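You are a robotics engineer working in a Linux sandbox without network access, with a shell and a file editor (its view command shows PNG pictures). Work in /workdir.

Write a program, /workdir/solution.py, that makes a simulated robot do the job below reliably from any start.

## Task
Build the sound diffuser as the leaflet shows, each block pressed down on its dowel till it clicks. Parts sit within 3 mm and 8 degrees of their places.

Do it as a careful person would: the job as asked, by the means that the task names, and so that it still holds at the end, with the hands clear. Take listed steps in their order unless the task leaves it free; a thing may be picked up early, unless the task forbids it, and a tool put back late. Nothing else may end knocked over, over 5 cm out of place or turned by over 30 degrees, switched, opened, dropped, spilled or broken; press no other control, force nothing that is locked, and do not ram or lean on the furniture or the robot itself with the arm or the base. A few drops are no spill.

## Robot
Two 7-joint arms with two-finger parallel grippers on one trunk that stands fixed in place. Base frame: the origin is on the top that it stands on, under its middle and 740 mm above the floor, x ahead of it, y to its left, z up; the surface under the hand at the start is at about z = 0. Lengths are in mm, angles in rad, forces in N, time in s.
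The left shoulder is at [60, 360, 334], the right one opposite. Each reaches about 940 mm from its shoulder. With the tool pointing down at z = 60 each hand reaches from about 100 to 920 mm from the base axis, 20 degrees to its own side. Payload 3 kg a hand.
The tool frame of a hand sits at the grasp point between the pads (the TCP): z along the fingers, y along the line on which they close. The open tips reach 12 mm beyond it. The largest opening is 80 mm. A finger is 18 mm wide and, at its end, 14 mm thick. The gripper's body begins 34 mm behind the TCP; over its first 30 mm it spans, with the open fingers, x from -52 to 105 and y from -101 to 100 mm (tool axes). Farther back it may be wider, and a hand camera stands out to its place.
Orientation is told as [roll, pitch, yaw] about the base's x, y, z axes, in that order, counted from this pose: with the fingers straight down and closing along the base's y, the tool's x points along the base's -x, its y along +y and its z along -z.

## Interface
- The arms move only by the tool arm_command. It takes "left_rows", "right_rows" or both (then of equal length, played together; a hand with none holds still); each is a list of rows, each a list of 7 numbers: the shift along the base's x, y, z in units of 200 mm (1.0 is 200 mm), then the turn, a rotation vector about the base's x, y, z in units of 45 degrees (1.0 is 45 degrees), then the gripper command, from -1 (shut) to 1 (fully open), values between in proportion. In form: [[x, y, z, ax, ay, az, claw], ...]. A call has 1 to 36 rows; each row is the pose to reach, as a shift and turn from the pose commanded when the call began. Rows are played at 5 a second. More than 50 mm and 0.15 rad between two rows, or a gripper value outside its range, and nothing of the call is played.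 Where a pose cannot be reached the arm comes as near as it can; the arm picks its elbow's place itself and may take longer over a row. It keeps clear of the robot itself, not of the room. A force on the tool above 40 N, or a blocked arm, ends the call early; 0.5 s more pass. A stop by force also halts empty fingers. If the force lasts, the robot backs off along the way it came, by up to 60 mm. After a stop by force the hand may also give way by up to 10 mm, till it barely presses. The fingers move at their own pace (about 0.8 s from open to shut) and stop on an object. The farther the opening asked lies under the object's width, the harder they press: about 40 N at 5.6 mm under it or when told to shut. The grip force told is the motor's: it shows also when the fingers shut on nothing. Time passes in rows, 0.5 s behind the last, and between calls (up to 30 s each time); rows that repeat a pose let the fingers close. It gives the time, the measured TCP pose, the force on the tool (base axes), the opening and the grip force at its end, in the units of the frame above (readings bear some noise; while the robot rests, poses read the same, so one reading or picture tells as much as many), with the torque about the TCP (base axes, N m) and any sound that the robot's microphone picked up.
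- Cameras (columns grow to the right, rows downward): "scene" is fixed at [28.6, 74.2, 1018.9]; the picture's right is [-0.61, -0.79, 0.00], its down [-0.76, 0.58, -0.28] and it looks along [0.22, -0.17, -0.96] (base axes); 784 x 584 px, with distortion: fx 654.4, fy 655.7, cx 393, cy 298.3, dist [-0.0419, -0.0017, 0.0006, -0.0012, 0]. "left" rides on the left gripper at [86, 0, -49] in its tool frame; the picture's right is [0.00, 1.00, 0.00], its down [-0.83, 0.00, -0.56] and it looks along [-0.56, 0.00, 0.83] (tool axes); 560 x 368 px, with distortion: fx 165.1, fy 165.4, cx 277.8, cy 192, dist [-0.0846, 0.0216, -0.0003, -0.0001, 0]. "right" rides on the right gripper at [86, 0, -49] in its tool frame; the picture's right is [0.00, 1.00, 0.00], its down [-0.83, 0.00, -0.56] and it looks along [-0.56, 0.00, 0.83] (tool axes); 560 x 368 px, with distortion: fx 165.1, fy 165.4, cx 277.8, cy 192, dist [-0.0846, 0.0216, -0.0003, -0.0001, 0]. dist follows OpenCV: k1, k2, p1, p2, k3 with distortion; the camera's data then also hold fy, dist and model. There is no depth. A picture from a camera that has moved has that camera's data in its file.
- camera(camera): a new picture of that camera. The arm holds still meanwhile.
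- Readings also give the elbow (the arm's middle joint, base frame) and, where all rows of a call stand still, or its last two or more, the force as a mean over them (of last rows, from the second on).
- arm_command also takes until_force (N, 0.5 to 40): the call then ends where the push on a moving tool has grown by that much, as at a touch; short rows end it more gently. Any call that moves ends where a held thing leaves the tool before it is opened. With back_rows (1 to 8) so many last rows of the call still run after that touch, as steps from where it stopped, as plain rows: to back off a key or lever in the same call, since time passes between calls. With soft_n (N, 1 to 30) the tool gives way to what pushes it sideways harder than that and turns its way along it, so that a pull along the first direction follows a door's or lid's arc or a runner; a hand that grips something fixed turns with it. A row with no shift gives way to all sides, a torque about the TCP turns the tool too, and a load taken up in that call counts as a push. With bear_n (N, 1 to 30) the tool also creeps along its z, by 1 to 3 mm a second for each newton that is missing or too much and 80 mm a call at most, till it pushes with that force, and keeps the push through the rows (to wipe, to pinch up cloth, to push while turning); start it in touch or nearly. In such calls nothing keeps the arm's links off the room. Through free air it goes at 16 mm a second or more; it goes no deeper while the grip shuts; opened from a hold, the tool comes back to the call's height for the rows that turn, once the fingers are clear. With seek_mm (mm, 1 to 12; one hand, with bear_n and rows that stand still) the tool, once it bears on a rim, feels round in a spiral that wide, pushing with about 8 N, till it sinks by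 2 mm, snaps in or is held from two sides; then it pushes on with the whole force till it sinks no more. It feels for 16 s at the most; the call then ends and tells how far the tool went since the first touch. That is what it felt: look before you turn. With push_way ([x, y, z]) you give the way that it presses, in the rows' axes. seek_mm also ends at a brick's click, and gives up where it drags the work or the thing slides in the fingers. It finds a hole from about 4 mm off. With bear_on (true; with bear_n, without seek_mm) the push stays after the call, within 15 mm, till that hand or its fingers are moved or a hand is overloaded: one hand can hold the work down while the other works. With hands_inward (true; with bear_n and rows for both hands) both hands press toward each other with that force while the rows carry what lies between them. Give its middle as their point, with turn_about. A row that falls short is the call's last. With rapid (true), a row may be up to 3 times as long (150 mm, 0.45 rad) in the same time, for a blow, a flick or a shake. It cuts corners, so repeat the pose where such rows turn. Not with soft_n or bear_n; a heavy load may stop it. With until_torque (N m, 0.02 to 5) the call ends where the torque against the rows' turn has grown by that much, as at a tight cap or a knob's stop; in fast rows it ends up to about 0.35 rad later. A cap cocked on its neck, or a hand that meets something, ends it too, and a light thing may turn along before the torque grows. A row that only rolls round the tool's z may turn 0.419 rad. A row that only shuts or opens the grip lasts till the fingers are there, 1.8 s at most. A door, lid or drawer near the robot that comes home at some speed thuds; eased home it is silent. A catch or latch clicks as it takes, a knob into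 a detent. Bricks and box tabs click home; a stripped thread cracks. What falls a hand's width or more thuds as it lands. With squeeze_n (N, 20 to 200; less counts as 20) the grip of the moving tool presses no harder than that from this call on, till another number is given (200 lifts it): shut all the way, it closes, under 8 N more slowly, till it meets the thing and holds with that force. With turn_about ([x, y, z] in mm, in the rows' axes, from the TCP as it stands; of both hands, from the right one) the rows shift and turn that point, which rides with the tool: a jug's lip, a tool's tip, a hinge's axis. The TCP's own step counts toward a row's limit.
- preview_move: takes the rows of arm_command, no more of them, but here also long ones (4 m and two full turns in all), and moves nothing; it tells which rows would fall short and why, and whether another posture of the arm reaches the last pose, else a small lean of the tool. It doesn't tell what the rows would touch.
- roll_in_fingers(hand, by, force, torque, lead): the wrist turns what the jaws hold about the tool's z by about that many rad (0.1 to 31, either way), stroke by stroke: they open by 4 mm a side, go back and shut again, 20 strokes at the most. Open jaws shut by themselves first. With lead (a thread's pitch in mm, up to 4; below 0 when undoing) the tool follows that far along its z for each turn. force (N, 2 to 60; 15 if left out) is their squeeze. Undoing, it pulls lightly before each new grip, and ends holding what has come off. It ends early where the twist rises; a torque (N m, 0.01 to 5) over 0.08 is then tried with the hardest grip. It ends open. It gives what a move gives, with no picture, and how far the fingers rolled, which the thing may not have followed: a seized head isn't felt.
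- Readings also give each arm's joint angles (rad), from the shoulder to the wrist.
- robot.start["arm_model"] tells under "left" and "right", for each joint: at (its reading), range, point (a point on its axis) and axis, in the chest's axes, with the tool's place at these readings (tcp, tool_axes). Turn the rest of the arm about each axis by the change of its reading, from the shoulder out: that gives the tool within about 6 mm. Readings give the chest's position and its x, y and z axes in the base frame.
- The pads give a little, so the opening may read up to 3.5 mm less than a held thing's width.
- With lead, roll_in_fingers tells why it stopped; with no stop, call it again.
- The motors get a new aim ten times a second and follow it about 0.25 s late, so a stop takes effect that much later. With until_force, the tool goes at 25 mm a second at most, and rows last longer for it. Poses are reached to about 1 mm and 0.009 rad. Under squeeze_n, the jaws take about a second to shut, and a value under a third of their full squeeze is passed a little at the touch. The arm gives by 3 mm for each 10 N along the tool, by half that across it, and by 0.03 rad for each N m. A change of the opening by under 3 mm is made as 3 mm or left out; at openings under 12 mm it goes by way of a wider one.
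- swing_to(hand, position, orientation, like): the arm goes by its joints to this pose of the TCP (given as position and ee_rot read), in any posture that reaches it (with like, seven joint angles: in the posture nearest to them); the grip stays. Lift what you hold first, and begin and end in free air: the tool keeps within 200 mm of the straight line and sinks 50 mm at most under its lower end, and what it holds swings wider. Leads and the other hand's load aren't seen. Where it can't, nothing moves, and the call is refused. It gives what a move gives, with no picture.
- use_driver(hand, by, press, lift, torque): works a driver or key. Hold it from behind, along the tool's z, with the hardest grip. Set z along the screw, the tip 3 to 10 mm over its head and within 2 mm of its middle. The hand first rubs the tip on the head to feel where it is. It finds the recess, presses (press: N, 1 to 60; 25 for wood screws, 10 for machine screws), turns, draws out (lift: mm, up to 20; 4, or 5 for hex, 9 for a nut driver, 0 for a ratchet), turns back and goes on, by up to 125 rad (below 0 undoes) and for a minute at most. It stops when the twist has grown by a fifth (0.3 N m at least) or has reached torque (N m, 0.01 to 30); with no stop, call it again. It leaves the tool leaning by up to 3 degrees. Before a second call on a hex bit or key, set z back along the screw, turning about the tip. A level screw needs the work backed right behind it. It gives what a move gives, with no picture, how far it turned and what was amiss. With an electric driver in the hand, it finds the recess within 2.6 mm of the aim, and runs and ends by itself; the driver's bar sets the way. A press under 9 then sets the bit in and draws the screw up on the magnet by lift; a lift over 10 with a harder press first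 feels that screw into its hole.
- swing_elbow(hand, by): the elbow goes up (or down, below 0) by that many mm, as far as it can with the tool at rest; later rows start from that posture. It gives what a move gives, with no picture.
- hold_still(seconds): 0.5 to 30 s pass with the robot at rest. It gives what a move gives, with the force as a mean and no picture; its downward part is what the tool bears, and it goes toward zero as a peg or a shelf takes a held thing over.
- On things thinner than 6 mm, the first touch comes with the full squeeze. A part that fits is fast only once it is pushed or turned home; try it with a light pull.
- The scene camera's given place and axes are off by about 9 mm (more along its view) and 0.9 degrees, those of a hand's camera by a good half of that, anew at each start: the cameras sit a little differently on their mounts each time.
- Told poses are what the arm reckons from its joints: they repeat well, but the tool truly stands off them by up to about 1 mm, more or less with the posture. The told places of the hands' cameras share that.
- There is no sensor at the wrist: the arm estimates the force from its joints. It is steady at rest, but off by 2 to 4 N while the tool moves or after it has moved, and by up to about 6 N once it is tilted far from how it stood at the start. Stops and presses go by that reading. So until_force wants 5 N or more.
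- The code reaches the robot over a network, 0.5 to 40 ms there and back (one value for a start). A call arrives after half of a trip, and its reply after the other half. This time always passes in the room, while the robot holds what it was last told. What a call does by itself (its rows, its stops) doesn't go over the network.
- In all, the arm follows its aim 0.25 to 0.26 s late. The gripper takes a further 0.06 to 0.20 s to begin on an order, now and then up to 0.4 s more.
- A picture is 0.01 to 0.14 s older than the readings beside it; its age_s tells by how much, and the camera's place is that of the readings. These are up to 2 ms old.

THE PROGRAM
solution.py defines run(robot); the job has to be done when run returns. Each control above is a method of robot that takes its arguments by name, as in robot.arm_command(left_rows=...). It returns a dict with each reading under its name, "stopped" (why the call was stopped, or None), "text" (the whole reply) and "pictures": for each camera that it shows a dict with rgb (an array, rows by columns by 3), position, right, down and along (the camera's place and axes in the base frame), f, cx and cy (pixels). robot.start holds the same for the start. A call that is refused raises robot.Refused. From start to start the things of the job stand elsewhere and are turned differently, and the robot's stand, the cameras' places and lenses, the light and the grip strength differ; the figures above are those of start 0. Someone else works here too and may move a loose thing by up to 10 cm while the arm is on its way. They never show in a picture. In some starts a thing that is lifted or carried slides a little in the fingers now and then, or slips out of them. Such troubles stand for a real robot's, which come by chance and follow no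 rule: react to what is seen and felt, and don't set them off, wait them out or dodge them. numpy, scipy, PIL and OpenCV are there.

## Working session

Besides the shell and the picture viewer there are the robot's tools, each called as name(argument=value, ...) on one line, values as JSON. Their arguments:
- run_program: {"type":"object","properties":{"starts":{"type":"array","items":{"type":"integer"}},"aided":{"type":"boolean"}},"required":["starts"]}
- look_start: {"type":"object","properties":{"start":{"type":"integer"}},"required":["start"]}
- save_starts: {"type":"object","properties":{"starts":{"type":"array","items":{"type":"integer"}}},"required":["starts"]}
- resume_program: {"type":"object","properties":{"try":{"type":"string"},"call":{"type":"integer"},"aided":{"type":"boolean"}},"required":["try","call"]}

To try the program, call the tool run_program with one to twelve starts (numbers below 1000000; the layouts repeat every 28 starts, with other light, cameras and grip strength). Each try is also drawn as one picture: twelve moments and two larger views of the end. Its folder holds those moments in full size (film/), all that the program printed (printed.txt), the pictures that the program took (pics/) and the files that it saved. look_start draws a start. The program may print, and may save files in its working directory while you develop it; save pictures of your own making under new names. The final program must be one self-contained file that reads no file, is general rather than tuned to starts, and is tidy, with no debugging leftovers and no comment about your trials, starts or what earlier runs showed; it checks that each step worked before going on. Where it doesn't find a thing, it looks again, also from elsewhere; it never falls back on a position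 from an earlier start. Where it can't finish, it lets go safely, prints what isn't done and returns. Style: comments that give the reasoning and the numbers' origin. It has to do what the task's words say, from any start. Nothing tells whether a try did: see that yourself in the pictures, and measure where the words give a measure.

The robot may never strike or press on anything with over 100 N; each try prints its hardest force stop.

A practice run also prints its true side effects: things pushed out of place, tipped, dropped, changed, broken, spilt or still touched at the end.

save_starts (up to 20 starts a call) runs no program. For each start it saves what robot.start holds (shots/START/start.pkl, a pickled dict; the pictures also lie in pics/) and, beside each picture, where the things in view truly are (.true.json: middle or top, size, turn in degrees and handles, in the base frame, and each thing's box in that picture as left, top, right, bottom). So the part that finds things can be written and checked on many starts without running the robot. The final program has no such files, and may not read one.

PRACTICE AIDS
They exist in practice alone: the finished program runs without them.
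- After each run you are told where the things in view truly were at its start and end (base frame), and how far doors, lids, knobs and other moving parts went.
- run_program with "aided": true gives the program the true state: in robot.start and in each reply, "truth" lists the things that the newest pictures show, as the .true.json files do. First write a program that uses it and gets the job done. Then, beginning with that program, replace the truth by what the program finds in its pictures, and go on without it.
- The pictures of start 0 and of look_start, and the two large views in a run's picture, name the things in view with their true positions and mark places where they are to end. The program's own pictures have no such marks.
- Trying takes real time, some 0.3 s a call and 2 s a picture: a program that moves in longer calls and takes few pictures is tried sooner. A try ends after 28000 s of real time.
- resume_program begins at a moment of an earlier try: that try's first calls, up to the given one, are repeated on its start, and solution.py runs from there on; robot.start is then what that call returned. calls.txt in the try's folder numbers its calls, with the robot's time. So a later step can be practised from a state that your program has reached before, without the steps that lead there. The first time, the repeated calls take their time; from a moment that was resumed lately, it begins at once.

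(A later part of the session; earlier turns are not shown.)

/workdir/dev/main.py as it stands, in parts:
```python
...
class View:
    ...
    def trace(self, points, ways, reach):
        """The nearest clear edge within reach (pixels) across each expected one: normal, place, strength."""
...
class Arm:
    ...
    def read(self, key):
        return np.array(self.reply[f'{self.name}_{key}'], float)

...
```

```bash
cd /workdir; sed -n 868,952p runs/022_start51/trace.txt | cut -c1-260
```

```text
  hold [ 1.35 -0.29 46.16] pitch 0.24 score 0.73
  search 15 [260.03 -54.46   0.7 ] 0.59 0.2s
  board [260.03 -54.46   0.7 ] True 0.2s
   1220.6 l 1 [287.36 -94.99 228.9   -1.56  -0.    -0.  ]  err [-0.86 -2.91  3.   -0.02] F [2.1 1.2 1.3] w 37.4  
   1221.3 l 1 [287.36 -94.99 224.17  -1.56  -0.    -0.  ] {'until_force': 10} err [-0.96 -2.81  2.53 -0.02] F [1.3 0.6 1.5] w 37.4  
   pic 169 check_hold
  hold [ 1.51 -0.4  45.92] pitch 0.35 score 0.71
  search 15 [260.25 -53.99   0.72] 0.62 0.2s
  board [260.25 -53.99   0.72] True 0.2s
   1222.4 l 1 [287.74 -94.58 220.93  -1.56  -0.    -0.01]  err [-1.14 -3.42  2.77 -0.1 ] F [1.6 0.9 1.3] w 37.4  
   1230.1 l 36 [287.74 -94.28 150.78  -1.56  -0.    -0.01] {'until_force': 12} err [-0.54 -2.32  2.92 -0.16] F [1.8 0.7 1.6] w 37.4  
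   1234.8 l 21 [287.74 -94.58 111.93  -1.56  -0.    -0.01] {'until_force': 12} err [-0.24 -3.12  4.77 -0.15] F [1.7 1.  5.2] w 37.4  
   1236.3 l 6 [287.74 -94.58  97.25  -1.56  -0.    -0.01] {'until_force': 26} err [-0.74 -2.82 17.35 -0.21] F [0.7 2.7 3.3] w 37.4 row 5 (left): F ['heard: snap']
   pic 170 _let
  search 15 [259.36 -54.28   0.72] 0.54 0.2s
  BIAS left dark tilt -0.01 kin [-3.18  0.11  1.32] pic [-3.19  0.    0.92] 0.28
   1237.5 l 1 [287.74 -94.58 111.83  -1.56  -0.    -0.01]  err [-0.74 -2.82  2.67 -0.21] F [1.6 1.  2.1] w 41.8  
   1238.2 l 1 [287.74 -94.58 147.14  -1.56  -0.    -0.01]  err [-0.94 -2.12  3.06 -0.21] F [0.7 1.1 2. ] w 41.8  
   pic 171 leave_seated
  search 15 [259.7  -53.64   0.79] 0.54 0.2s
  board [259.7  -53.64   0.79] True 0.2s
  seated 8 True 0.42
MOVE left dark [ 361.31 -400.88   53.39] [ 361.23 -400.13   97.19   -1.47    0.     -0.26] 54.0 -> 19 [ 210.03 -132.34  113.8    -3.13    0.     -0.26] cost 4.0 cpu 313
   1242.1 l 10 [ 361.23 -400.13  148.92   -1.47    0.     -0.26]  err [-0.83 -3.07  2.18 -0.51] F [1.7 1.  2.2] w 53.6  
   pic 172 pick
  follow dark [ 358.51 -402.93   53.14] d [-2.8  -2.05 -0.25] score 0.63 sure 2.0 
   1243.0 l 1 [ 358.46 -402.18  148.92   -1.5     0.     -0.26]  err [-0.46 -2.92  3.08 -0.22] F [0.6 0.5 1.3] w 53.6  
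   1244.5 l 5 [ 358.46 -402.18  127.07   -1.5     0.     -0.26] {'until_force': 10} err [-1.06 -2.82  2.53 -0.11] F [0.6 1.8 2.5] w 53.6  
   pic 173 pick
  follow dark [ 358.9 -402.9   54.2] d [0.39 0.03 1.06] score 0.58 sure 2.0 
   1245.3 l 1 [ 358.84 -402.16  127.07   -1.5     0.     -0.26]  err [-1.24 -2.74  2.63 -0.23] F [0.6 1.8 2.3] w 53.6  
   1247.0 l 6 [ 358.85 -402.16   98.     -1.5     0.     -0.26] {'until_force': 10} err [-0.25 -2.94  2.5  -0.23] F [0.9 0.7 1.2] w 53.6  
   pic 174 pick
  follow dark [ 358.71 -402.17   54.53] d [-0.2   0.73  0.33] score 0.53 sure 2.0 
   1248.2 l 1 [ 358.85 -402.16   98.     -1.5     0.     -0.26]  err [-0.55 -3.04  2.4  -0.23] F [0.8 0.6 1.3] w 37.4  
   1252.3 l 18 [ 210.03 -132.34  228.8    -3.13    0.     -0.26]  err [-0.73 -2.86  2.4  -0.07] F [1.1 1.  1.7] w 37.4  
   pic 175 check_hold
  hold [14.86 -0.22 44.01] pitch 15.42 score 0.75
  search 15 [258.98 -52.62   0.89] 0.59 0.2s
  board [258.98 -52.62   0.89] True 0.2s
   1253.4 l 1 [ 204.68 -131.71  228.8    -3.13   -0.     -0.27]  err [-0.48 -3.09  2.7  -0.17] F [0.3 1.5 2.1] w 37.4  
   1255.1 l 6 [ 204.68 -131.71  199.38   -3.13   -0.     -0.27] {'until_force': 10} err [-0.68 -3.09  2.42 -0.17] F [0.6 0.3 2. ] w 37.4  
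   pic 176 check_hold
  hold [14.44 -0.53 43.86] pitch 15.61 score 0.77
  search 15 [259.27 -52.73   1.05] 0.52 0.2s
  board [259.27 -52.73   1.05] True 0.2s
   1256.2 l 1 [ 205.7  -132.29  196.13   -3.12   -0.     -0.27]  err [-0.7  -2.61  2.97 -0.32] F [1.3 0.3 2.7] w 37.4  
   1263.9 l 36 [ 206.4  -132.28  123.63   -3.12   -0.     -0.27] {'until_force': 12} err [-1.1  -3.32  6.17 -0.34] F [-0.4  3.4 11.6] w 37.4  
   1265.2 l 5 [ 206.4  -132.28  112.13   -3.12   -0.     -0.27] {'until_force': 12} err [-0.9  -4.02 17.07 -0.35] F [0.3 1.4 3.1] w 37.4 row 4 (left): F 
   1266.5 l 11 [ 206.4  -132.28   96.6    -3.12   -0.     -0.27] {'until_force': 16} err [-0.9  -2.72 31.2  -0.35] F [0.3 0.4 1.2] w 37.4 row 4 (left): F 
   1270.0 l 3 [ 206.4  -132.28  123.43   -3.12   -0.     -0.27] {'bear_n': 16, 'seek_mm': 3, 'push_way': [0, 0, -1]} err [-1.6  -3.32 -6.33 -0.3 ] F [0.5 2.7 3.7] w 37.4 row 3 (left): it sank and bears again, or is held from two sides; the comm ['the left tool
   1271.6 l 6 [ 204.8  -135.6   102.71   -3.13   -0.03   -0.26] {'until_force': 26} err [ 0.2  -0.2  14.39  0.02] F [0.6 2.  2.5] w 37.4 row 5 (left): F 
   1273.5 l 6 [ 204.8  -135.6   102.69   -3.13   -0.03   -0.26] {'until_force': 34} err [ 0.2  -0.7  14.51  0.11] F [0.4 5.3 5.9] w 37.4 row 6 (left): F 
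   1274.4 l 2 [ 204.8  -135.6   196.13   -3.13   -0.03   -0.26]  err [-0.4  -1.2  -0.33 -0.01] F [ 1.5  2.4 -9.2] w 38.2  
   pic 177 check_hold
  hold [14.44 -0.53 43.86] pitch 15.61 score 0.77
  search 15 [256.97 -65.03   4.11] 0.21 0.2s
  search 105 [341.38 -10.02  22.94] 0.20 12.2s
  board [259.27 -52.73   1.05] False 12.4s
TROUBLE the board is no longer where it was
   1287.7 l 1 [ 204.8  -135.6   231.71   -3.13   -0.03   -0.26]  err [-0.1  -1.1   0.29  0.03] F [ 1.   2.3 -9.3] w 38.9  
TROUBLE a block slipped out of the fingers
   1296.4 l 19 [397.23 330.   309.25   0.     0.     0.44]  err [-0.53  0.4  -0.65 -0.16] F [-0.3  1.1  4. ] w 79.9  
   pic 178 look_from_any
   1299.9 l 11 [347.23   0.   339.25   0.     0.     0.44]  err [ 0.57  1.   -1.05 -0.04] F [0.  1.4 2. ] w 79.9  
   pic 179 look_from_any
   1303.6 l 11 [ 322.03 -185.47  304.54   -1.05    0.      0.35]  err [0.27 0.37 0.66 0.11] F [0.1 1.  1.2] w 79.9  
   pic 180 look_from_any
   1305.6 l 7 [ 170.   -136.18  276.81   -1.57    0.      0.17]  err [ 0.2   0.38 -0.01 -0.17] F [0.5 0.7 1.8] w 79.9  
   pic 181 look_from_any
  search 15 [259.24 -53.25   0.75] 0.09 0.3s
  search 105 [ 178.87 -157.95   29.42] 0.13 14.8s
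  board [259.27 -52.73   1.05] False 15.1s
  lost [('dark', array([ 249., -319.,  184.]))]
  tumbled dark pics 182 n 4 [ 249.23 -318.62  184.41] 130 -> [ 149.89 -222.41   76.82] tilt 0 lean 0 score 0.50 7s TRUE d [0.11 3.41 3.18] tilt 0
   1333.4 l 7 [ 246.89 -296.89  247.82   -2.09    0.      0.  ]  err [-0.09 -0.01  0.58 -0.03] F [0.4 0.7 1.4] w 79.9  
   pic 182 look_from_any
   1335.7 l 7 [ 106.89 -156.89  247.82   -2.09    0.      0.  ]  err [0.01 0.39 0.28 0.08] F [ 1.4 -0.9  1.6] w 79.9  
   pic 183 look_from_any
   1342.9 l 25 [ 261.35 -351.36  215.86    0.      0.      0.44]  err [0.45 0.16 0.84 0.  ] F [1.6 3.3 3.2] w 79.9  
   pic 184 look_from_any
  tumbled dark pics 185 n 7 [ 149.89 -222.41   76.82] 45 -> [ 150.67 -220.95   80.37] tilt 1 lean 1 score 0.48 8s TRUE d [-0.67  1.95 -0.37] tilt 0
STOCK [0, 0, 0, 0] 7 22s d(150,-220,80)0.48/2.1
MOVE left dark [ 150.67 -220.95   80.37] [ 150.75 -220.16  124.17   -2.49    0.01   -0.26] 54.0 -> 19 [ 208.45 -131.67  113.8     0.02    0.     -0.26] cost 3.1 cpu 365
   1359.2 l 27 [ 150.75 -220.16  160.32   -2.49    0.01   -0.26]  err [-0.55  0.26  0.58  0.04] F [ 1.7 -0.2  2.1] w 54.0  
```

```bash
cd /workdir; cat src/d_plan.py
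```

```text
# ---------------------------------------------------------------------------------------- planning

# The hand may tilt further with the camera going up (+) than with the camera going down (-). The pairs that
# are a quarter turn apart, such as 55 and -35 degrees, stand a lying block up.
TILTS = np.radians([0, 15, -15, 30, -30, -35, -40, 45, 50, 55, 60])
STEEPEST_PRESS = np.radians(20)     # with more tilt the hand's body would dip among the blocks on the board
MARGIN = 4.0                        # least gap between the hand and anything else; places are known to 1 mm
# The scene camera's mast is part of the robot and stands on its origin: foot, neck, plate and pole.
MAST = [Box([0, 0, 25], [100, 100, 50]), Box([0, 0, 70], [70, 70, 40]), Box([-25, 0, 107], [200, 56, 34]),
        Box([-8, 0, 400], [60, 44, 560])]
# What stands beyond the bench's far edge isn't surveyed, so hand and wrist stay on this side of it.
BEYOND = Box([850, 0, 400], [400, 3000, 1600])


@dataclass(eq=False)
class Grip:
    arm: Arm
    block: Block
    pose: np.ndarray
    width: float        # of the block between the fingers; 0 if they only press on its top
    opening: float      # of the fingers on their way down
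    put_tilt: float     # the tilt at which the block is level again, to be put down
    upright: bool       # whether it then has its hole at the bottom
    cost: float
    blockers: list      # loose blocks that stand in the hand's way

    @property
    def hold(self):
        return self.block.held_at(self.pose)

    @property
    def rank(self):
        """How many more grips it takes after this one till the block can go on its dowel."""
        return 2 if not self.upright else int(abs(self.put_tilt) > STEEPEST_PRESS)

    def poses_over(self, centres, yaws):
        """The tool's poses that hold the block level with its middle at the centres."""
        poses = np.c_[centres, yaws, np.zeros(len(yaws)), np.full(len(yaws), self.put_tilt)]
        poses[:, :3] -= tool_axes(poses) @ self.hold.centre
        return self.arm.unwound(poses)


@dataclass(eq=False)
class Move:
    grip: Grip
    pose: np.ndarray        # of the tool where it lets go
    cell: int = None        # None if the block goes to a free spot
    way_in: list = None     # the waypoints from above the hand's present place to above the block
    way_on: list = None     # and from there to above its goal


def pose_for(hold, block, near):
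    """The tool's pose at which the block in its fingers is just where the given block is."""
    axes = block.axes @ hold.axes.T
    angles = Rotation.from_matrix(axes @ DOWN).as_euler('ZXY')
    return np.r_[block.centre - axes @ hold.centre, near[3:] + wrap(angles - near[3:])]


class Bench:
    """What is known of the things on the bench, and the moves that are possible among them."""

    def __init__(self, arms):
        self.arms = arms
        self.board = None
        self.leaflet = []       # the sheet as a box, once it is found
        self.blocks = []        # the loose ones
        self.spots = np.zeros((0, 3))
        self.failed = []        # (arm, pose) at which a hand was refused or met something
        self.shunned = []       # boxes where a block found no flat place to rest, or could not be stood up
        self.lost = []          # blocks as they were last seen, before they slipped or were struck off the list

    def fixed(self):
        board = [self.board.slab(), *self.board.dowels(), *self.board.blocks()] if self.board else []
        return MAST + [BEYOND] + self.leaflet + board

    def solids(self, but=None):
        """What may hide a block in the pictures. The mast's foot is left out: it is low, and rounder than its box."""
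        columns = [Box([*arm.shoulder[:2], 200], [105, 105, 400]) for arm in self.arms]
        return [self.board.slab(), *self.board.blocks(), *self.leaflet, *MAST[1:], *columns, *self.others(but)]

    def could_be(self, block):
        """Whether there is room for a block that the pictures seem to show."""
        return block.bottom > -8 and all(box.gap(block) > -4 for box in self.solids())

    def raised(self, pose, parts):
        """The pose lifted, if need be, till the lowest of the parts is at the ceiling and above all blocks."""
        ceiling = max([CEILING] + [block.top + 15 for block in self.blocks])
        return pose + UP * max(0, ceiling - placed(parts, pose[None]).bottom.min())

    def lacks(self, kind):
        """How many blocks of this kind the plan still needs that aren't on the list."""
        return len(self.board.open_cells(kind)) - sum(block.kind == kind for block in self.blocks)

    def strike_off(self, block):
        if block in self.blocks:
            self.blocks = self.others(block)
            self.lost.append(block)

    def others(self, block):
        return [other for other in self.blocks if other is not block]

    def gaps(self, hands, boxes):
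        """The least gap between each hand and each box (hands by boxes)."""
        return np.array([box.gaps(hands).min(1) for box in boxes]).reshape(len(boxes), len(hands.centre)).T

    def within_reach(self, arm, poses):
        """Which poses the arm can take. The robot keeps 40 mm from its own columns, which are 60 mm in radius."""
        good, _, wrists = arm.solve(poses)
        hands = placed(gripper(56) + FITTINGS[:-1], poses)
        wrists = np.stack([wrists] + [poses[:, :3] - back * tool_axes(poses)[..., 2] for back in (130, 200, 250)], 1)
        for owner in self.arms:
            good &= np.linalg.norm((wrists - owner.shoulder)[..., :2], axis=-1).min(1) > 168
            for z in range(0, 400, 30):
                good &= hands.distance(np.r_[owner.shoulder[:2], z]).min(1) > 103
        for failed_arm, pose in self.failed:
            good &= (failed_arm is not arm) | (np.abs(poses - pose) > [12, 12, 12, 0.1, 0.1, 0.07]).any(1)
        return good

    def open_above(self, arm, poses):
        """Which poses the arm can take, and rise from: the TCP goes up to about 60 mm over the ceiling."""
        high = poses + UP * (CEILING + 60 - poses[:, 2:3])
        return self.within_reach(arm, np.vstack([poses, (poses + high) / 2, high])).reshape(3, -1).all(0)

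    def viewpoints(self, arm, place, side):
        """A few poses from which the camera sees the place from about that side (an angle), best first."""
        aside, radius, height, yaw, tilt = np.array(list(itertools.product(
            (0, 0.4, -0.4), (140, 80), (220, 290), np.arange(12) * np.pi / 6, (0, 0.44)))).T
        back = np.c_[radius * np.cos(side + aside), radius * np.sin(side + aside), height]
        poses = arm.unwound(np.c_[place + back, yaw, 0 * yaw, tilt])
        poses[:, :3] -= tool_axes(poses) @ CAMERA
        sight = -(unit(back)[:, None] @ tool_axes(poses))[:, 0]     # in the tool frame
        good = (sight @ CAMERA_AXIS > np.cos(0.65)) & (sight[:, 0] > -0.72)     # in the picture, short of the fingers
        good &= self.within_reach(arm, poses)
        costs = np.abs(aside) + height / radius / 2 + np.abs(arm.twist(poses)) / 3 + np.abs(poses[:, 3] - arm.pose[3]) / 6
        clear = self.gaps(placed(OPEN_HAND, poses), self.fixed()).min(1) > 2 * MARGIN
        return [poses[k] for k in np.argsort(costs) if good[k] and clear[k]][:4]

    def grips(self, block, others, tilts=TILTS):
        """Every way to take the block by two of its sides that only loose blocks could hinder."""
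        up = np.abs(block.axes[2]).argmax()
        top = block.axes[:, up] * np.sign(block.axes[2, up])
        grips = []
        for across, sign in itertools.product({0, 1, 2} - {up}, (1, -1)):
            width, closing = 2 * block.half[across], sign * block.axes[:, across]
            if width > 55:
                continue
            ahead = np.cross(closing, top)
            yaw, roll = np.arctan2(-closing[0], closing[1]), np.arcsin(closing[2])
            lean = np.arctan2(*(top @ turn(yaw, roll))[[0, 2]])
            flip = np.arctan2(-block.axes[:, 2] @ ahead, block.axes[:, 2] @ top)
            length, ways = block.half[3 - up - across], []
            for tilt in tilts:
                # Stand it up if the hand can turn so far; else keep it lying, or lay it down if it is upside down.
                turns = [flip] * (across != 2) + ([0.0] if up != 2 else [np.pi / 2, -np.pi / 2])
                by = next((by for by in turns if TILTS.min() - 0.01 < tilt + by < TILTS.max() + 0.01), None)
                if by is None:
                    continue
                # The pads go 9 mm under the top, or 3 mm where the tips need the room. Along the block they go
                # in the middle or near an end, and for turning it over near the end that will be on top.
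                over = abs(by) > 0.1
                shifts = -np.sign(by) * (length - np.array([10, 4])) if over else (0, length - 10, 10 - length)
                dip = placed(gripper(width) + FITTINGS, np.array([[0, 0, PADS * np.cos(tilt + by), 0, 0, tilt + by]])).bottom.min()
                for shift, depth in itertools.product(shifts, (9, 3)):
                    tcp = block.centre + top * (block.half[up] - depth) + ahead * shift + PADS * turn(yaw, roll, tilt + lean)[:, 2]
                    put_low = dip + (length + abs(shift) if over else 2 * block.half[up] - depth)
                    cost = abs(tilt) * 4 + 1.5 * (depth < 9) + abs(shift) / 6
                    ways.append(([*tcp, yaw, roll, tilt + lean], tilt + by, across != 2 and by == flip, put_low, cost))
            if ways:
                grips += self.clear_grips(block, others, width, *map(np.array, zip(*ways)))
        return sorted(grips, key=lambda grip: grip.cost)

    def clear_grips(self, block, others, width, poses, put_tilts, upright, put_low, costs):
        reach = {arm: self.open_above(arm, arm.unwound(poses)) for arm in self.arms}
        grips = []
        for slack in (16, 8):   # the opening beyond the block's width: ample, or narrow where room is short
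            hands = placed(gripper(width + slack) + FITTINGS, poses)
            fixed, loose = self.gaps(hands, self.fixed()).min(1), self.gaps(hands, others)
            low = np.minimum(hands.bottom.min(1), put_low + min(block.bottom, 4))
            clear = (fixed > MARGIN) & (low > min(block.bottom, 4) + MARGIN) & (block.gaps(hands)[:, 4:].min(1) > MARGIN)
            for arm in self.arms:
                for k in np.flatnonzero(clear & reach[arm]):
                    pose = arm.unwound(poses[k])
                    gap = min([fixed[k], *loose[k][loose[k] > MARGIN]])
                    # Tight gaps cost, and so do parts below 16 mm, which might meet the rim of a tray.
                    cost = (costs[k] + 1.5 * (slack < 16) + max(0, 12 - gap) / 2 + max(0, 16 - low[k]) / 2
                            + abs(arm.twist(pose)) / 2 + np.linalg.norm(pose[:2] - arm.shoulder[:2]) / 300)
                    blockers = [other for other, apart in zip(others, loose[k]) if apart <= MARGIN]
                    grips.append(Grip(arm, block, pose, width, width + slack, put_tilts[k], upright[k], cost, blockers))
        return grips

    def room(self, grip, poses, slack):
        """The hand's least gap where it lets go at these poses; negative where the arm doesn't reach."""
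        hands = placed(gripper(grip.width + slack) + FITTINGS, poses)
        gaps = np.minimum(self.gaps(hands, self.fixed() + self.others(grip.block)).min(1), hands.bottom.min(1))
        clear = gaps > MARGIN
        if clear.any():
            gaps[clear] = np.where(self.open_above(grip.arm, poses[clear]), gaps[clear], -1)
        return gaps

    def onto_board(self, grip):
        """The moves that take the gripped block onto one of its dowels, best first."""
        board = self.board
        if board.threaded(grip.block) is not None:
            return [Move(grip, grip.pose, board.threaded(grip.block))]
        shafts = {cell: board.carried(Box(CELLS[cell], [SIDE, SIDE, 600])) for cell in board.open_cells(grip.block.kind)}
        cells = np.repeat([cell for cell in shafts if all(shafts[cell].gap(b) > 0 for b in self.others(grip.block))], 4)
        if not len(cells):
            return []
        yaws = board.place[2] + np.arange(len(cells)) * np.pi / 2
        poses = grip.poses_over(np.array([board.block(cell).centre for cell in cells]), yaws)
        gaps = self.room(grip, poses, 4)
        costs = (np.abs(poses[:, 3] - grip.pose[3]) + np.abs(grip.arm.twist(poses))) / 2 + np.maximum(0, 7 - gaps)
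        costs += np.linalg.norm(poses[:, :2] - grip.pose[:2], axis=1) / 200
        return [Move(grip, poses[k], int(cells[k])) for k in np.argsort(costs) if gaps[k] > MARGIN][:3]

    def resting_places(self, level, others, clear_of):
        """Where the middle of a level block could be: on up to 12 spots of the bench, then on 4 seated blocks."""
        radius, tall = np.linalg.norm(np.abs(level.axes[:2]) @ level.half), level.top - level.bottom
        lids = np.reshape([block.lid().centre for block in self.board.blocks() if clear_of is None], (-1, 3))
        for feet, count in ((self.spots * [1, 1, 0], 12), (lids, 4)):
            free = np.min([np.where(box.top > feet[:, 2] + 1, box.distance(feet), np.inf)
                           for box in self.fixed() + self.shunned + others]
                          + [part.distance(feet + [0, 0, tall]) for part in clear_of or []], 0) - radius
            # Room around a spot counts up to 50 mm, and a tall block wants more towards the board. Near the board
            # is better, too, but not between the arms' columns, where each arm is in the other's way.
            to_board = self.board.slab().distance(feet)
            room = np.minimum(np.minimum(free, to_board - tall), 50)
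            order = np.argsort(to_board / 15 + np.maximum(0, 130 - feet[:, 0]) / 3 - room)
            feet = feet[order[free[order] > 10]]
            while len(feet) and count:
                yield feet[0] + [0, 0, tall / 2]
                feet, count = feet[np.linalg.norm(feet - feet[0], axis=1) > 45], count - 1

    def onto_spots(self, grip, clear_of=None, to_stand=False):
        """Moves to a place where the block is free for an upright hand, or for one that is to stand it up."""
        others = self.others(grip.block)
        level = grip.hold.carried(np.zeros(3), tool_axes(np.r_[0, 0, 0, 0, 0, grip.put_tilt]))
        tilts, count = (TILTS[np.abs(TILTS) > 0.5], 8) if to_stand else (TILTS[:1], 2)
        moves = []
        for number, place in enumerate(self.resting_places(level, others + [grip.block] * to_stand, clear_of)):
            poses = grip.poses_over(np.tile(place, (12, 1)), np.arange(12) * np.pi / 6)
            gaps = self.room(grip, poses, 16)
            costs = np.abs(grip.arm.twist(poses)) + np.abs(poses[:, 3] - grip.pose[3]) / 2 + np.maximum(0, 15 - gaps) / 2
            for k in [k for k in np.argsort(costs) if gaps[k] > MARGIN][:count]:
                there = grip.hold.carried(poses[k, :3], tool_axes(poses[k]))
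                onward = [g.cost for g in self.grips(there, others, tilts) if g.upright >= to_stand and not g.blockers]
                if onward:
                    moves.append((number + costs[k] / 2 + onward[0], Move(grip, poses[k])))
            if len(moves) > 3 or moves and number > 10:
                break
        return [move for _, move in sorted(moves, key=lambda entry: entry[0])][:3]

    def moves(self, blocks, clear_of=None, depth=2):
        """The moves that bring one of the blocks nearer to its dowel, best first.

        With clear_of, a list of boxes, the blocks are only to be put aside, where they don't meet those.
        """
        aside = clear_of is not None
        grips = [grip for block in blocks for grip in self.grips(block, self.others(block))]
        # A block that needs a second grip anyway goes first, while the board beside it is still low.
        easy = {grip.block for grip in grips if grip.rank == 0}
        free = sorted((grip for grip in grips if not grip.blockers),    # and changing arms takes time
                      key=lambda g: (g.block in easy, g.rank, g.cost + 2 * (g.arm.facing is not None)))
        searched = []
        for grip in free:
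            sort = grip.arm, grip.block, grip.put_tilt, grip.upright
            if grip.rank == 0 and not aside:
                yield from self.onto_board(grip)
            elif searched.count(sort) < 2:
                searched.append(sort)
                yield from self.onto_spots(grip, clear_of, to_stand=not grip.upright and not aside)
        # Failing that, it is a gain to bring a block that is awkward to get at into the open,
        plain = {grip.block for grip in free if abs(grip.pose[5]) < 0.1 and grip.put_tilt == 0}
        for grip in [grip for grip in free if grip.block not in plain and not aside][:4]:
            yield from self.onto_spots(grip)
        # or to take away the blocks that are in the hand's way.
        cleared = []
        for grip in sorted(grips, key=lambda g: (len(g.blockers) + g.rank, g.cost)):
            if depth and grip.blockers and grip.blockers not in cleared and len(cleared) < 4:
                cleared.append(grip.blockers)
                hand = [part.carried(grip.pose[:3], tool_axes(grip.pose)) for part in gripper(grip.opening) + FITTINGS]
                yield from self.moves(grip.blockers, hand, depth - 1)

    def can_grip(self, block, others):
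        return not all(grip.blockers for grip in self.grips(block, others))

    def drags(self, blocks):
        """The last resort: moves with shut fingers on a low block's top, that draw it to where it can be gripped.

        The hand is tilted, since flat tips would jam if the block rocks. The tips slide on the block about as much
        as the block on the bench, so a stroke ends after 45 mm, before they slide off; the next one is planned anew.
        """
        yaws, tilts = np.array(list(itertools.product(np.arange(24) * np.pi / 12, (0.35, -0.35, 0.7)))).T
        poses = np.c_[np.zeros((len(yaws), 3)), yaws, 0 * yaws, tilts]
        poses[:, :3] = np.outer(9 * np.sin(np.abs(tilts)), UP[:3]) - 12 * tool_axes(poses)[..., 2]   # the tips' edge
        stuck = [block for block in blocks if block.top - block.bottom < 60 and not self.can_grip(block, self.others(block))]
        for distance, block, way in itertools.product((25, 50, 100), stuck, RING @ turn(self.board.place[2]).T):
            others, shift = self.others(block), np.r_[45 * way, 0, 0, 0]
            path = [block.carried(share * distance * way, np.eye(3)) for share in (0.25, 0.5, 0.75, 1)]
            if (any(box.gap(on) < min(box.gap(block) - 1, 2) for box in self.fixed() + others for on in path)
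                    or not self.can_grip(path[-1], others)):
                continue
            for arm in self.arms:
                starts = arm.unwound(poses + np.r_[block.lid().centre, 0, 0, 0])
                grips = [Grip(arm, block, pose, 0, 0, pose[5], False, 0, []) for pose in starts]
                gaps = np.minimum(self.room(grips[0], starts, 0), self.room(grips[0], starts + shift, 0))
                costs = 8 * np.abs(tilts) + np.abs(arm.twist(starts)) + np.maximum(0, 12 - gaps) / 2
                yield from [Move(grips[k], starts[k] + shift) for k in np.argsort(costs) if gaps[k] > MARGIN][:3]

    def route(self, arm, start, goal, parts):
        """Waypoints from above the start to above the goal, or None: straight, or in a bow ahead of the robot."""
        first, last = self.raised(start, parts), self.raised(goal, parts)
        for leave, enter in ((0, 0), (0, 270), (270, 0), (270, 270), (0, 370), (370, 0), (370, 270), (270, 370), (370, 370)):
            bow = [np.r_[x, pose[1:]] for x, pose in ((leave, first), (enter, last)) if x]
            poses = spaced([first, *bow, last], 25, 0.15)
            if (self.gaps(placed(parts, poses), self.fixed() + self.blocks).min() > MARGIN
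                    and self.within_reach(arm, poses[2:]).all()):    # where the hand stands, it can stand
                return [first, *bow, last]
        return None
```

```bash
cd /workdir; grep -n "1270.0 l" runs/022_start51/trace.txt; grep -n " l [0-9]" runs/022_start51/trace.txt | sed -n '/^7[0-9][0-9]:/p;/^8[0-2][0-9]:/p' | cut -c1-330 | sed 's/  */ /g' | sed -n 8,60p
```

```text
918:   1270.0 l 3 [ 206.4  -132.28  123.43   -3.12   -0.     -0.27] {'bear_n': 16, 'seek_mm': 3, 'push_way': [0, 0, -1]} err [-1.6  -3.32 -6.33 -0.3 ] F [0.5 2.7 3.7] w 37.4 row 3 (left): it sank and bears again, or is held from two sides; the comm ['the left tool went since the first touch: [-0.5, -0.7, -10.3]']
722: 1087.7 l 5 [359.04 191.31 125.48 -1.58 0. 0. ] {'until_force': 10} err [ 0.56 0.59 0.32 -0.03] F [0.7 2. 2.5] w 53.6 
725: 1088.5 l 1 [359.27 191.26 125.48 -1.58 0. 0. ] err [0.13 0.64 0.52 0.02] F [0.5 1.9 2.4] w 53.6 
726: 1090.2 l 6 [359.27 191.26 97.58 -1.58 0. 0. ] {'until_force': 10} err [0.23 0.44 0.82 0.02] F [ 0.2 -0.3 2.8] w 53.6 
729: 1091.9 l 1 [359.27 191.26 97.58 -1.58 0. 0. ] err [ 0.23 0.34 0.72 -0.38] F [0.5 0.4 3.5] w 37.8 
730: 1094.6 l 11 [324.57 -13.55 228.9 -1.56 0. 0. ] err [-0.07 0.05 0.2 -0.13] F [0.2 1.3 0.5] w 37.4 
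735: 1095.7 l 1 [326.92 -14.85 228.9 -1.56 -0. 0. ] err [-0.02 0.85 0. -0.04] F [-0.5 0.9 1.1] w 37.4 
736: 1097.6 l 7 [326.92 -14.85 198.01 -1.56 -0. 0. ] {'until_force': 10} err [-0.12 0.15 0.59 -0.04] F [1.5 1.7 1. ] w 37.4 
741: 1098.6 l 1 [326.64 -15.24 194.71 -1.56 -0. 0. ] err [-0.14 0.24 0.69 -0.2 ] F [1.3 2.1 1. ] w 37.4 
742: 1103.3 l 36 [326.64 -15.24 129.11 -1.56 -0. 0. ] {'until_force': 12} err [ 0.76 -0.66 34.99 -0.2 ] F [0.9 0.2 0.6] w 37.4 row 21 (left): the force on the tool changed by as much as was asked; the 
743: 1104.0 l 1 [326.65 -15.94 194.71 -1.56 -0. 0. ] err [-0.75 0.54 -0.41 -0.2 ] F [-0.1 0.1 -0.5] w 37.4 
748: 1105.1 l 1 [326.02 -14.95 195.52 -1.57 -0. -0.01] err [-0.12 0.35 -0.12 -0.07] F [-0.5 0.2 -0.3] w 37.4 
749: 1109.7 l 36 [326.02 -14.95 129.92 -1.57 -0. -0.01] {'until_force': 12} err [ 0.18 -0.45 34.08 -0.07] F [ 1.2 -0.7 1.1] w 37.4 row 21 (left): the force on the tool changed by as much as was asked; the 
750: 1110.4 l 1 [326.03 -15.65 195.52 -1.57 -0. -0.01] err [-0.03 -0.15 -0.12 -0.07] F [ 1.4 -0.1 1.1] w 37.4 
755: 1111.5 l 1 [326.77 -16.21 195.1 -1.56 -0. -0.01] err [ 0.43 0.31 -0.2 -0.17] F [1.8 0. 1.5] w 37.4 
756: 1119.2 l 36 [326.77 -16.21 129.5 -1.56 -0. -0.01] {'until_force': 12} err [ 0.23 -0.19 0.5 -0.17] F [0.4 1.1 1.6] w 37.4 
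757: 1120.7 l 8 [326.77 -16.21 111.1 -1.56 -0. -0.01] {'until_force': 12} err [ 0.13 -0.69 14. -0.17] F [-0.8 0.1 0.8] w 37.4 row 5 (left): F 
758: 1122.8 l 10 [326.77 -16.21 101.37 -1.56 -0. -0.01] {'until_force': 16} err [ 0.03 -0.79 14.33 -0.28] F [-0.4 0.9 6.9] w 37.4 row 8 (left): F 
759: 1124.4 l 6 [326.77 -16.21 101.41 -1.56 -0. -0.01] {'until_force': 26} err [-1.27 0.11 13.09 -0.17] F [-0.6 2.2 1.6] w 37.4 row 5 (left): F ['heard: snap']
763: 1125.5 l 1 [326.77 -16.21 114.52 -1.56 -0. -0.01] err [-1.07 -0.99 -0.22 -0.17] F [1.3 1.4 0.7] w 41.8 
764: 1126.2 l 1 [326.77 -16.21 147.22 -1.56 -0. -0.01] err [-1.07 -0.29 0.28 -0.11] F [1.2 1.1 1.2] w 41.8 
770: 1132.0 l 10 [360.57 269.78 147. -1.66 -0. 0. ] err [-0.87 -0.18 -0.2 -0.2 ] F [-0.4 -0.8 1.6] w 53.6 
773: 1132.8 l 1 [359.15 267.47 147. -1.66 0. 0. ] err [-0.75 -0.27 -0.5 -0.58] F [ 0. -0.1 2.1] w 53.6 
774: 1134.3 l 5 [359.15 267.47 125.26 -1.66 0. 0. ] {'until_force': 10} err [-0.65 0.03 0.14 -0.58] F [-0.4 0.6 2.5] w 53.6 
777: 1135.2 l 1 [358.89 266.85 125.26 -1.65 0. 0. ] err [-0.79 -0.55 0.04 -0.27] F [-0.2 0.1 1.5] w 53.6 
778: 1136.9 l 6 [358.89 266.85 96.95 -1.65 0. 0. ] {'until_force': 10} err [-1.09 -0.65 0.25 -0.27] F [0.8 0.7 2.4] w 53.6 
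781: 1138.6 l 1 [358.89 266.85 96.95 -1.65 0. 0. ] err [-1.09 -0.65 0.25 -0.27] F [0.7 0.3 2.5] w 37.8 
782: 1141.7 l 13 [207.56 22.84 228.9 -1.56 0. 0. ] err [-1.46 -0.34 -0.4 -0.31] F [-1.2 1.8 2. ] w 37.8 
787: 1142.7 l 1 [209.19 22.41 228.9 -1.56 -0. -0. ] err [-0.99 -1.01 -0.1 -0.49] F [-1.1 2. 2.2] w 37.8 
788: 1144.6 l 7 [209.19 22.41 196.2 -1.56 -0. -0. ] {'until_force': 10} err [-1.19 -0.21 0.2 -0.49] F [-0.1 -0.1 1. ] w 37.8 
793: 1145.6 l 1 [209.43 23.16 193.02 -1.56 -0. -0. ] err [-1.43 -0.86 0.18 -0.32] F [0.3 0.2 2.3] w 37.8 
794: 1153.3 l 36 [209.43 23.16 127.42 -1.56 -0. -0. ] {'until_force': 12} err [-0.93 -0.06 -0.32 -0.32] F [ 0.4 -0.8 0.8] w 37.8 
795: 1155.4 l 8 [209.43 23.16 109.02 -1.56 -0. -0. ] {'until_force': 12} err [-1.13 -0.96 5.28 -0.32] F [-1. 1.6 2.3] w 37.8 row 8 (left): F 
796: 1156.7 l 7 [209.43 23.16 99.16 -1.56 -0. -0. ] {'until_force': 26} err [-0.33 -3.06 12.64 -0.31] F [-0.9 2.8 7.9] w 37.8 row 4 (left): F 
797: 1157.9 l 6 [209.43 23.16 99.26 -1.56 -0. -0. ] {'until_force': 34} err [-0.43 -3.06 10.84 -0.32] F [-0.5 0.5 3.1] w 37.8 row 3 (left): F 
798: 1159.1 l 3 [209.43 23.16 193.02 -1.56 -0. -0. ] err [-0.93 -2.86 -0.52 -0.32] F [0.5 1.5 0.2] w 37.8 
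803: 1160.1 l 1 [209.6 21.38 188.71 -1.56 -0. 0. ] err [-0.6 -2.58 -0.21 -0.34] F [-0.3 1. 1.5] w 37.8 
804: 1167.8 l 36 [209.6 21.38 123.11 -1.56 -0. 0. ] {'until_force': 12} err [-1.1 -2.38 -0.11 -0.22] F [0.5 4.1 2.1] w 37.8 
805: 1169.2 l 8 [209.6 21.38 104.71 -1.56 -0. 0. ] {'until_force': 12} err [-0.5 -2.88 15.09 -0.34] F [-0.6 1.5 1.2] w 37.8 row 4 (left): F 
806: 1171.1 l 11 [209.6 21.38 94.8 -1.56 -0. 0. ] {'until_force': 16} err [-1.1 -2.68 13.3 -0.22] F [-3.2 5.8 -1. ] w 37.8 row 7 (left): F ['heard: snap']
810: 1172.9 l 1 [209.6 21.38 108.15 -1.56 -0. 0. ] err [-1.2 -2.58 -0.15 -0.23] F [-0.1 1.9 2.4] w 41.8 
811: 1173.8 l 1 [209.6 21.38 147.09 -1.56 -0. 0. ] err [-0.8 -2.78 0.91 -0.23] F [0. 0.9 1.6] w 41.8 
817: 1178.9 l 7 [360.49 120.24 147. -1.63 -0. -0. ] err [-0.59 -3.44 1.9 -0.35] F [-0.2 0.6 1.2] w 53.6 
820: 1180.4 l 1 [358.86 117.05 147. -1.63 0. -0. ] err [-0.46 -2.95 1.8 -0.02] F [-0.3 0.9 0.2] w 53.6 
821: 1182.0 l 5 [358.86 117.05 124.06 -1.63 0. -0. ] {'until_force': 10} err [-0.56 -3.45 1.54 -0.02] F [ 0.3 -0.3 1.4] w 53.6 
824: 1182.7 l 1 [358.82 116.29 124.06 -1.63 0. -0. ] err [-0.52 -2.59 1.64 -0.17] F [ 0.3 -0.3 1.4] w 53.6 
825: 1184.4 l 6 [358.82 116.29 96.14 -1.63 0. -0. ] {'until_force': 10} err [-0.72 -3.19 0.96 -0.17] F [-0.5 0.8 0.1] w 53.6 
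828: 1186.1 l 1 [358.82 116.29 96.14 -1.63 0. -0. ] err [-0.82 -3.09 1.16 -0.17] F [-0.6 1.4 0.4] w 37.8 
829: 1188.8 l 11 [248.6 -52.99 228.9 -1.56 0. -0. ] err [-1.1 -3.31 1.6 -0.38] F [-0.6 1.5 1.4] w 37.8 
```

```bash
cd /workdir; grep -h "seek_mm" runs/02[012]_*/trace.txt runs/019_*/trace.txt | sed 's/  */ /g' | sed 's/.*err/err/' | cut -c1-420 | head -30; grep -n "1270\.\|1266\.\|1271\." runs/022_start51/calls.txt | head
```

```text
err [ 0.42 -0.48 -11.07 -0.32] F [ 0.5 -1.1 2.4] w 37.6 row 3 (right): it sank and bears again, or is held from two sides; the com ['the right tool went since the first touch: [-0.2, 0.0, -11.4]', 'heard: snap']
err [ -0.37 0.27 -12.08 0.27] F [ 0.8 -0.6 3.3] w 37.6 row 3 (right): it sank and bears again, or is held from two sides; the com ['the right tool went since the first touch: [-0.3, -0.6, -11.3]', 'heard: snap']
err [ 0.05 0.15 -10.36 0.14] F [ 0. -1.6 4.8] w 37.4 row 3 (right): it sank and bears again, or is held from two sides; the com ['the right tool went since the first touch: [0.1, -0.9, -10.1]']
err [ 0.04 1.89 -10.76 -0.04] F [-2.1 -2.1 -5.3] w 37.7 row 3 (left): it sank and bears again, or is held from two sides; the comm ['the left tool went since the first touch: [-0.8, 2.1, -1.0]', 'heard: snap']
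err [ 0.26 0.23 -9.8 0.11] F [-2.5 0.2 4.8] w 37.2 row 3 (left): it sank and bears again, or is held from two sides; the comm ['the left tool went since the first touch: [0.2, 0.4, -9.7]']
err [-1.1 -2.83 -9.57 0.22] F [ 0.3 -1.5 3.1] w 37.5 row 3 (right): it sank and bears again, or is held from two sides; the com ['the right tool went since the first touch: [-1.6, -3.3, 0.2]']
err [-3.82 3.9 -9.58 0.99] F [0.6 1.1 2.4] w 37.3 row 3 (left): it sank and bears again, or is held from two sides; the comm ['the left tool went since the first touch: [-3.9, 4.0, 0.2]']
err [ -1.94 0.03 -11.65 0.14] F [ 1.3 -0.6 1. ] w 37.6 row 3 (left): it sank and bears again, or is held from two sides; the comm ['the left tool went since the first touch: [-1.2, 1.0, -11.4]', 'heard: snap']
err [ 1.17 -1.01 -11.89 0.05] F [-0.8 0.1 1.9] w 37.0 row 3 (right): it sank and bears again, or is held from two sides; the com ['the right tool went since the first touch: [0.2, -0.4, -11.7]', 'heard: snap']
err [ 0.77 0.26 -11.03 -0.25] F [-1.8 -1.9 1.8] w 37.0 row 3 (right): it sank and bears again, or is held from two sides; the com ['the right tool went since the first touch: [-1.2, 0.3, -11.0]', 'heard: snap']
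err [ 0.46 0.74 -11.07 0.03] F [ 0.6 -1.9 0. ] w 37.0 row 3 (left): it sank and bears again, or is held from two sides; the comm ['the left tool went since the first touch: [0.9, 0.6, -11.2]', 'heard: snap']
err [ -1.81 3.67 -10.03 -1.31] F [3.7 2.3 6.9] w 36.8 ['the left tool went since the first touch: [-2.6, 3.7, -0.2]']
err [ -3.84 -5.52 -14.7 -0.11] F [-2.8 -0.2 0.5] w 36.8 row 3 (right): it sank and bears again, or is held from two sides; the com ['the right tool went since the first touch: [-3.1, -6.5, -14.5]', 'heard: snap']
err [ -0.02 0.34 -11.71 0.07] F [ 0.2 -0.6 0.6] w 37.7 row 3 (left): it sank and bears again, or is held from two sides; the comm ['the left tool went since the first touch: [0.4, 0.8, -11.5]', 'heard: snap']
err [ -0.83 -0.41 -10.67 0.09] F [-1.5 -0.7 0.1] w 37.7 row 3 (left): it sank and bears again, or is held from two sides; the comm ['the left tool went since the first touch: [-0.9, -0.9, -11.2]', 'heard: snap']
err [ 0.09 -0.26 -10.92 -0.19] F [-0.7 2.1 -0.2] w 37.4 row 3 (right): it sank and bears again, or is held from two sides; the com ['the right tool went since the first touch: [0.1, -0.5, -10.8]', 'heard: snap']
err [ 0.06 -0.42 -10.86 -0.23] F [-1.6 1.9 1.8] w 37.4 row 3 (right): it sank and bears again, or is held from two sides; the com ['the right tool went since the first touch: [-0.1, -0.8, -10.8]', 'heard: snap']
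err [ -0.1 -0.46 -11.18 0.41] F [0.2 1.9 0.9] w 37.4 row 3 (right): it sank and bears again, or is held from two sides; the com ['the right tool went since the first touch: [-0.2, -0.7, -11.1]', 'heard: snap']
err [ 0.59 1.68 -10.79 -0.07] F [-0.4 -0.4 2. ] w 37.6 row 3 (right): it sank and bears again, or is held from two sides; the com ['the right tool went since the first touch: [0.4, 1.7, -1.5]', 'heard: snap']
err [-2.6 -7.9 -1. -0.79] F [-0.3 -3. 1.6] w 37.7 row 3 (right): the force on the tool passed its limit at 45 N (the reading ['the right tool went since the first touch: [-2.5, -7.9, -1.0]']
err [ -0.98 -0.84 -11.31 0.04] F [ 0.6 -0.2 2.5] w 37.2 row 3 (right): it sank and bears again, or is held from two sides; the com ['the right tool went since the first touch: [-0.4, -1.2, -11.1]', 'heard: snap']
err [ 0.22 0.29 -9.88 -0.28] F [-0.1 -2.4 0.9] w 37.4 row 3 (left): it sank and bears again, or is held from two sides; the comm ['the left tool went since the first touch: [0.4, 0.3, -9.7]']
err [ -2.7 0.64 -10.33 1.1 ] F [-0.9 -0.9 9.9] w 37.6 ['the left tool went since the first touch: [-2.3, 1.6, -0.6]']
err [ -0.02 0.62 -11.03 -0.07] F [-0.1 0.3 1.4] w 37.4 row 3 (left): it sank and bears again, or is held from two sides; the comm ['the left tool went since the first touch: [0.5, 0.8, -11.2]', 'heard: snap']
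err [ 0.09 -0.48 -11.11 -0.15] F [1.1 1.2 1.7] w 37.5 row 3 (left): it sank and bears again, or is held from two sides; the comm ['the left tool went since the first touch: [-0.4, 0.0, -11.0]', 'heard: snap']
err [ -0.4 -0.15 -10.58 -0.06] F [-0.5 -1.5 4.1] w 37.3 row 3 (right): it sank and bears again, or is held from two sides; the com ['the right tool went since the first touch: [-0.6, -0.3, -10.6]', 'heard: snap']
err [ -0.1 0.41 -10.69 -0.02] F [-0.3 -2. 1.3] w 37.4 row 3 (left): the force on the tool passed its limit at 40 N (the readings ['the left tool went since the first touch: [-0.3, 0.2, -10.8]', 'heard: snap']
err [ 0.82 3.51 -0.89 -0.05] F [-0.5 1.5 0.8] w 37.4 row 3 (left): it sank and bears again, or is held from two sides; the comm ['the left tool went since the first touch: [1.3, 3.5, -0.6]']
err [ 0.43 1.94 -12.11 0.29] F [0.3 1.3 1.4] w 37.4 row 3 (left): it sank and bears again, or is held from two sides; the comm ['the left tool went since the first touch: [0.5, 2.1, -12.2]', 'heard: snap']
err [-1.6 -3.32 -6.33 -0.3 ] F [0.5 2.7 3.7] w 37.4 row 3 (left): it sank and bears again, or is held from two sides; the comm ['the left tool went since the first touch: [-0.5, -0.7, -10.3]']
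674:674 1266.5 s arm_command
675:675 1270.0 s arm_command
676:676 1271.6 s arm_command
```

```bash
cd /workdir; cat > dev/nc.py <<'E'
import re,glob,sys
n=0;tot=0
for f in sorted(glob.glob('runs/019_*/trace.txt')+glob.glob('runs/02*/trace.txt')):
    L=[re.sub(' +',' ',l.rstrip()) for l in open(f)]
    tot+=sum('snap' in l for l in L)
    for i,l in enumerate(L):
        if "'until_force': 34" in l:
            n+=1
            if 'snap' not in l:
                print('==',f,i)
                for m in L[i-4:i+2]:
                    if ' err ' in m: print('   ',re.sub(r"\{'until_force': (\d+)\}",r'uf\1',m).replace("'push_way': [0, 0, -1]",'')[:150], 'SNAP'*('snap' in m))
print(n,tot)
E
python dev/nc.py | tail -60
cat > dev/ac.py <<'E'
import re,glob,numpy as np
S=[]
for f in sorted(glob.glob('runs/022*/trace.txt')):
    seq=[]
    for l in open(f):
        m=re.match(r" +[\d.]+ ([lr]) \d+ \[([^\]]*)\] (.*?) ?err \[([^\]]*)\].* w [\d.]+ (.*)",l)
        if 'swing' in l or (m and (m[5].strip() or 'bear' in m[3])): S.append(seq); seq=[]
        elif m: seq.append([float(x) for x in m[4].split()])
    S.append(seq)
S=[np.array(s) for s in S if len(s)>3]
A=np.vstack(S); print(len(A),'rms',np.sqrt((A**2).mean(0)).round(2),'share>1.5',(np.abs(A)>1.5).mean(0).round(3),'>2.5',(np.abs(A)>2.5).mean(0).round(3))
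for g in (0,.2,.35,.5,.7,1):
    R=[]
    for s in S:
        b=0
        for k,e in enumerate(s):
            if k>2:R.append(e-b)
            b=b+g*(e-b)
    R=np.array(R); print(g,np.sqrt((R**2).mean(0)).round(2),(np.abs(R)>1.5).mean(0).round(3))
E
python dev/ac.py
```

```text
== runs/022_start51/trace.txt 796
     1145.6 l 1 [209.43 23.16 193.02 -1.56 -0. -0. ] err [-1.43 -0.86 0.18 -0.32] F [0.3 0.2 2.3] w 37.8 
     1153.3 l 36 [209.43 23.16 127.42 -1.56 -0. -0. ] uf12 err [-0.93 -0.06 -0.32 -0.32] F [ 0.4 -0.8 0.8] w 37.8 
     1155.4 l 8 [209.43 23.16 109.02 -1.56 -0. -0. ] uf12 err [-1.13 -0.96 5.28 -0.32] F [-1. 1.6 2.3] w 37.8 row 8 (left): F 
     1156.7 l 7 [209.43 23.16 99.16 -1.56 -0. -0. ] uf26 err [-0.33 -3.06 12.64 -0.31] F [-0.9 2.8 7.9] w 37.8 row 4 (left): F 
     1157.9 l 6 [209.43 23.16 99.26 -1.56 -0. -0. ] uf34 err [-0.43 -3.06 10.84 -0.32] F [-0.5 0.5 3.1] w 37.8 row 3 (left): F 
     1159.1 l 3 [209.43 23.16 193.02 -1.56 -0. -0. ] err [-0.93 -2.86 -0.52 -0.32] F [0.5 1.5 0.2] w 37.8 
== runs/022_start51/trace.txt 919
     1265.2 l 5 [ 206.4 -132.28 112.13 -3.12 -0. -0.27] uf12 err [-0.9 -4.02 17.07 -0.35] F [0.3 1.4 3.1] w 37.4 row 4 (left): F 
     1266.5 l 11 [ 206.4 -132.28 96.6 -3.12 -0. -0.27] uf16 err [-0.9 -2.72 31.2 -0.35] F [0.3 0.4 1.2] w 37.4 row 4 (left): F 
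     1270.0 l 3 [ 206.4 -132.28 123.43 -3.12 -0. -0.27] {'bear_n': 16, 'seek_mm': 3, } err [-1.6 -3.32 -6.33 -0.3 ] F [0.5 2.7 3.7] w 37.4 row 3 (left): i 
     1271.6 l 6 [ 204.8 -135.6 102.71 -3.13 -0.03 -0.26] uf26 err [ 0.2 -0.2 14.39 0.02] F [0.6 2. 2.5] w 37.4 row 5 (left): F 
     1273.5 l 6 [ 204.8 -135.6 102.69 -3.13 -0.03 -0.26] uf34 err [ 0.2 -0.7 14.51 0.11] F [0.4 5.3 5.9] w 37.4 row 6 (left): F 
     1274.4 l 2 [ 204.8 -135.6 196.13 -3.13 -0.03 -0.26] err [-0.4 -1.2 -0.33 -0.01] F [ 1.5 2.4 -9.2] w 38.2 
9 485
3959 rms [0.49 0.59 0.72 0.21] share>1.5 [0.008 0.015 0.035 0.   ] >2.5 [0.001 0.01  0.017 0.   ]
0 [0.47 0.6  0.75 0.21] [0.007 0.016 0.039 0.   ]
0.2 [0.35 0.38 0.41 0.16] [0.001 0.001 0.005 0.   ]
0.35 [0.35 0.36 0.38 0.15] [0.001 0.001 0.003 0.   ]
0.5 [0.36 0.37 0.38 0.15] [0.001 0.001 0.003 0.   ]
0.7 [0.38 0.39 0.38 0.16] [0.001 0.002 0.004 0.   ]
1 [0.42 0.43 0.41 0.17] [0.001 0.003 0.004 0.   ]
```

```bash
cd /workdir; for r in 40 42 43 44 52 55 36 45; do echo "== $r"; grep -n -B4 -A22 "TROUBLE a .* is no longer\|TROUBLE .*moved between\|TROUBLE .*flat place\|TROUBLE .*met something" runs/022_start$r/trace.txt | grep "TROUBLE\|follow GONE\|tumbled\|lost" | sed 's/  */ /g' | cut -c1-170; done; echo; python - <<'E'
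import glob,re
v=[]
for f in glob.glob('/workdir/runs/02*/trace.txt'):
    if 'start51' in f: continue
    L=open(f).read().split('\n'); last=None
    for l in L:
        if l.startswith('  search'): last=float(l.split(']')[1].split()[0])
        if l.startswith('  lost'): v.append(last)
print(sorted(v))
E
```

```text
== 40
332- follow GONE honey [ 284.16 -250. 28.86]
333:TROUBLE a honey block is no longer where it was
== 42
365- follow GONE honey [ 51.97 147.22 23.96]
366:TROUBLE a honey block is no longer where it was
== 43
44- follow GONE pale [ 210.5 -250.36 15.65]
45:TROUBLE a pale block is no longer where it was
== 44
350- follow GONE honey [285.95 270.15 28.84]
351:TROUBLE a honey block is no longer where it was
514:TROUBLE a honey block is no longer where it was
536- lost [('honey', array([ 93., 149., 30.]))]
== 52
285:TROUBLE a honey block is no longer where it was
== 55
126:TROUBLE a pale block moved between the fingers
== 36
558:TROUBLE a honey block found no flat place to stand
== 45
47:TROUBLE the hand met something on its way down to a pale block

[0.46, 0.46, 0.49, 0.49, 0.49, 0.5, 0.5, 0.5, 0.51, 0.51, 0.51, 0.51, 0.52, 0.52, 0.52, 0.52, 0.53, 0.53, 0.54, 0.54, 0.54, 0.55, 0.56, 0.56, 0.56, 0.56, 0.57, 0.57, 0.57, 0.57, 0.57, 0.57, 0.57, 0.57, 0.58, 0.58, 0.58, 0.58, 0.58, 0.58, 0.59, 0.59, 0.59, 0.59, 0.59, 0.59, 0.59, 0.59, 0.59, 0.6, 0.6, 0.6, 0.6, 0.6, 0.6, 0.6, 0.6, 0.6, 0.6, 0.6, 0.61, 0.61, 0.61, 0.61, 0.61, 0.61, 0.61, 0.62, 0.62, 0.63, 0.63, 0.63, 0.63, 0.63, 0.63, 0.63, 0.64, 0.64, 0.64, 0.64, 0.65, 0.65, 0.65, 0.65, 0.66, 0.66, 0.66, 0.66, 0.67, 0.67, 0.67, 0.68, 0.69, 0.69, 0.69, 0.69, 0.69, 0.7, 0.71, 0.71, 0.72]
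```

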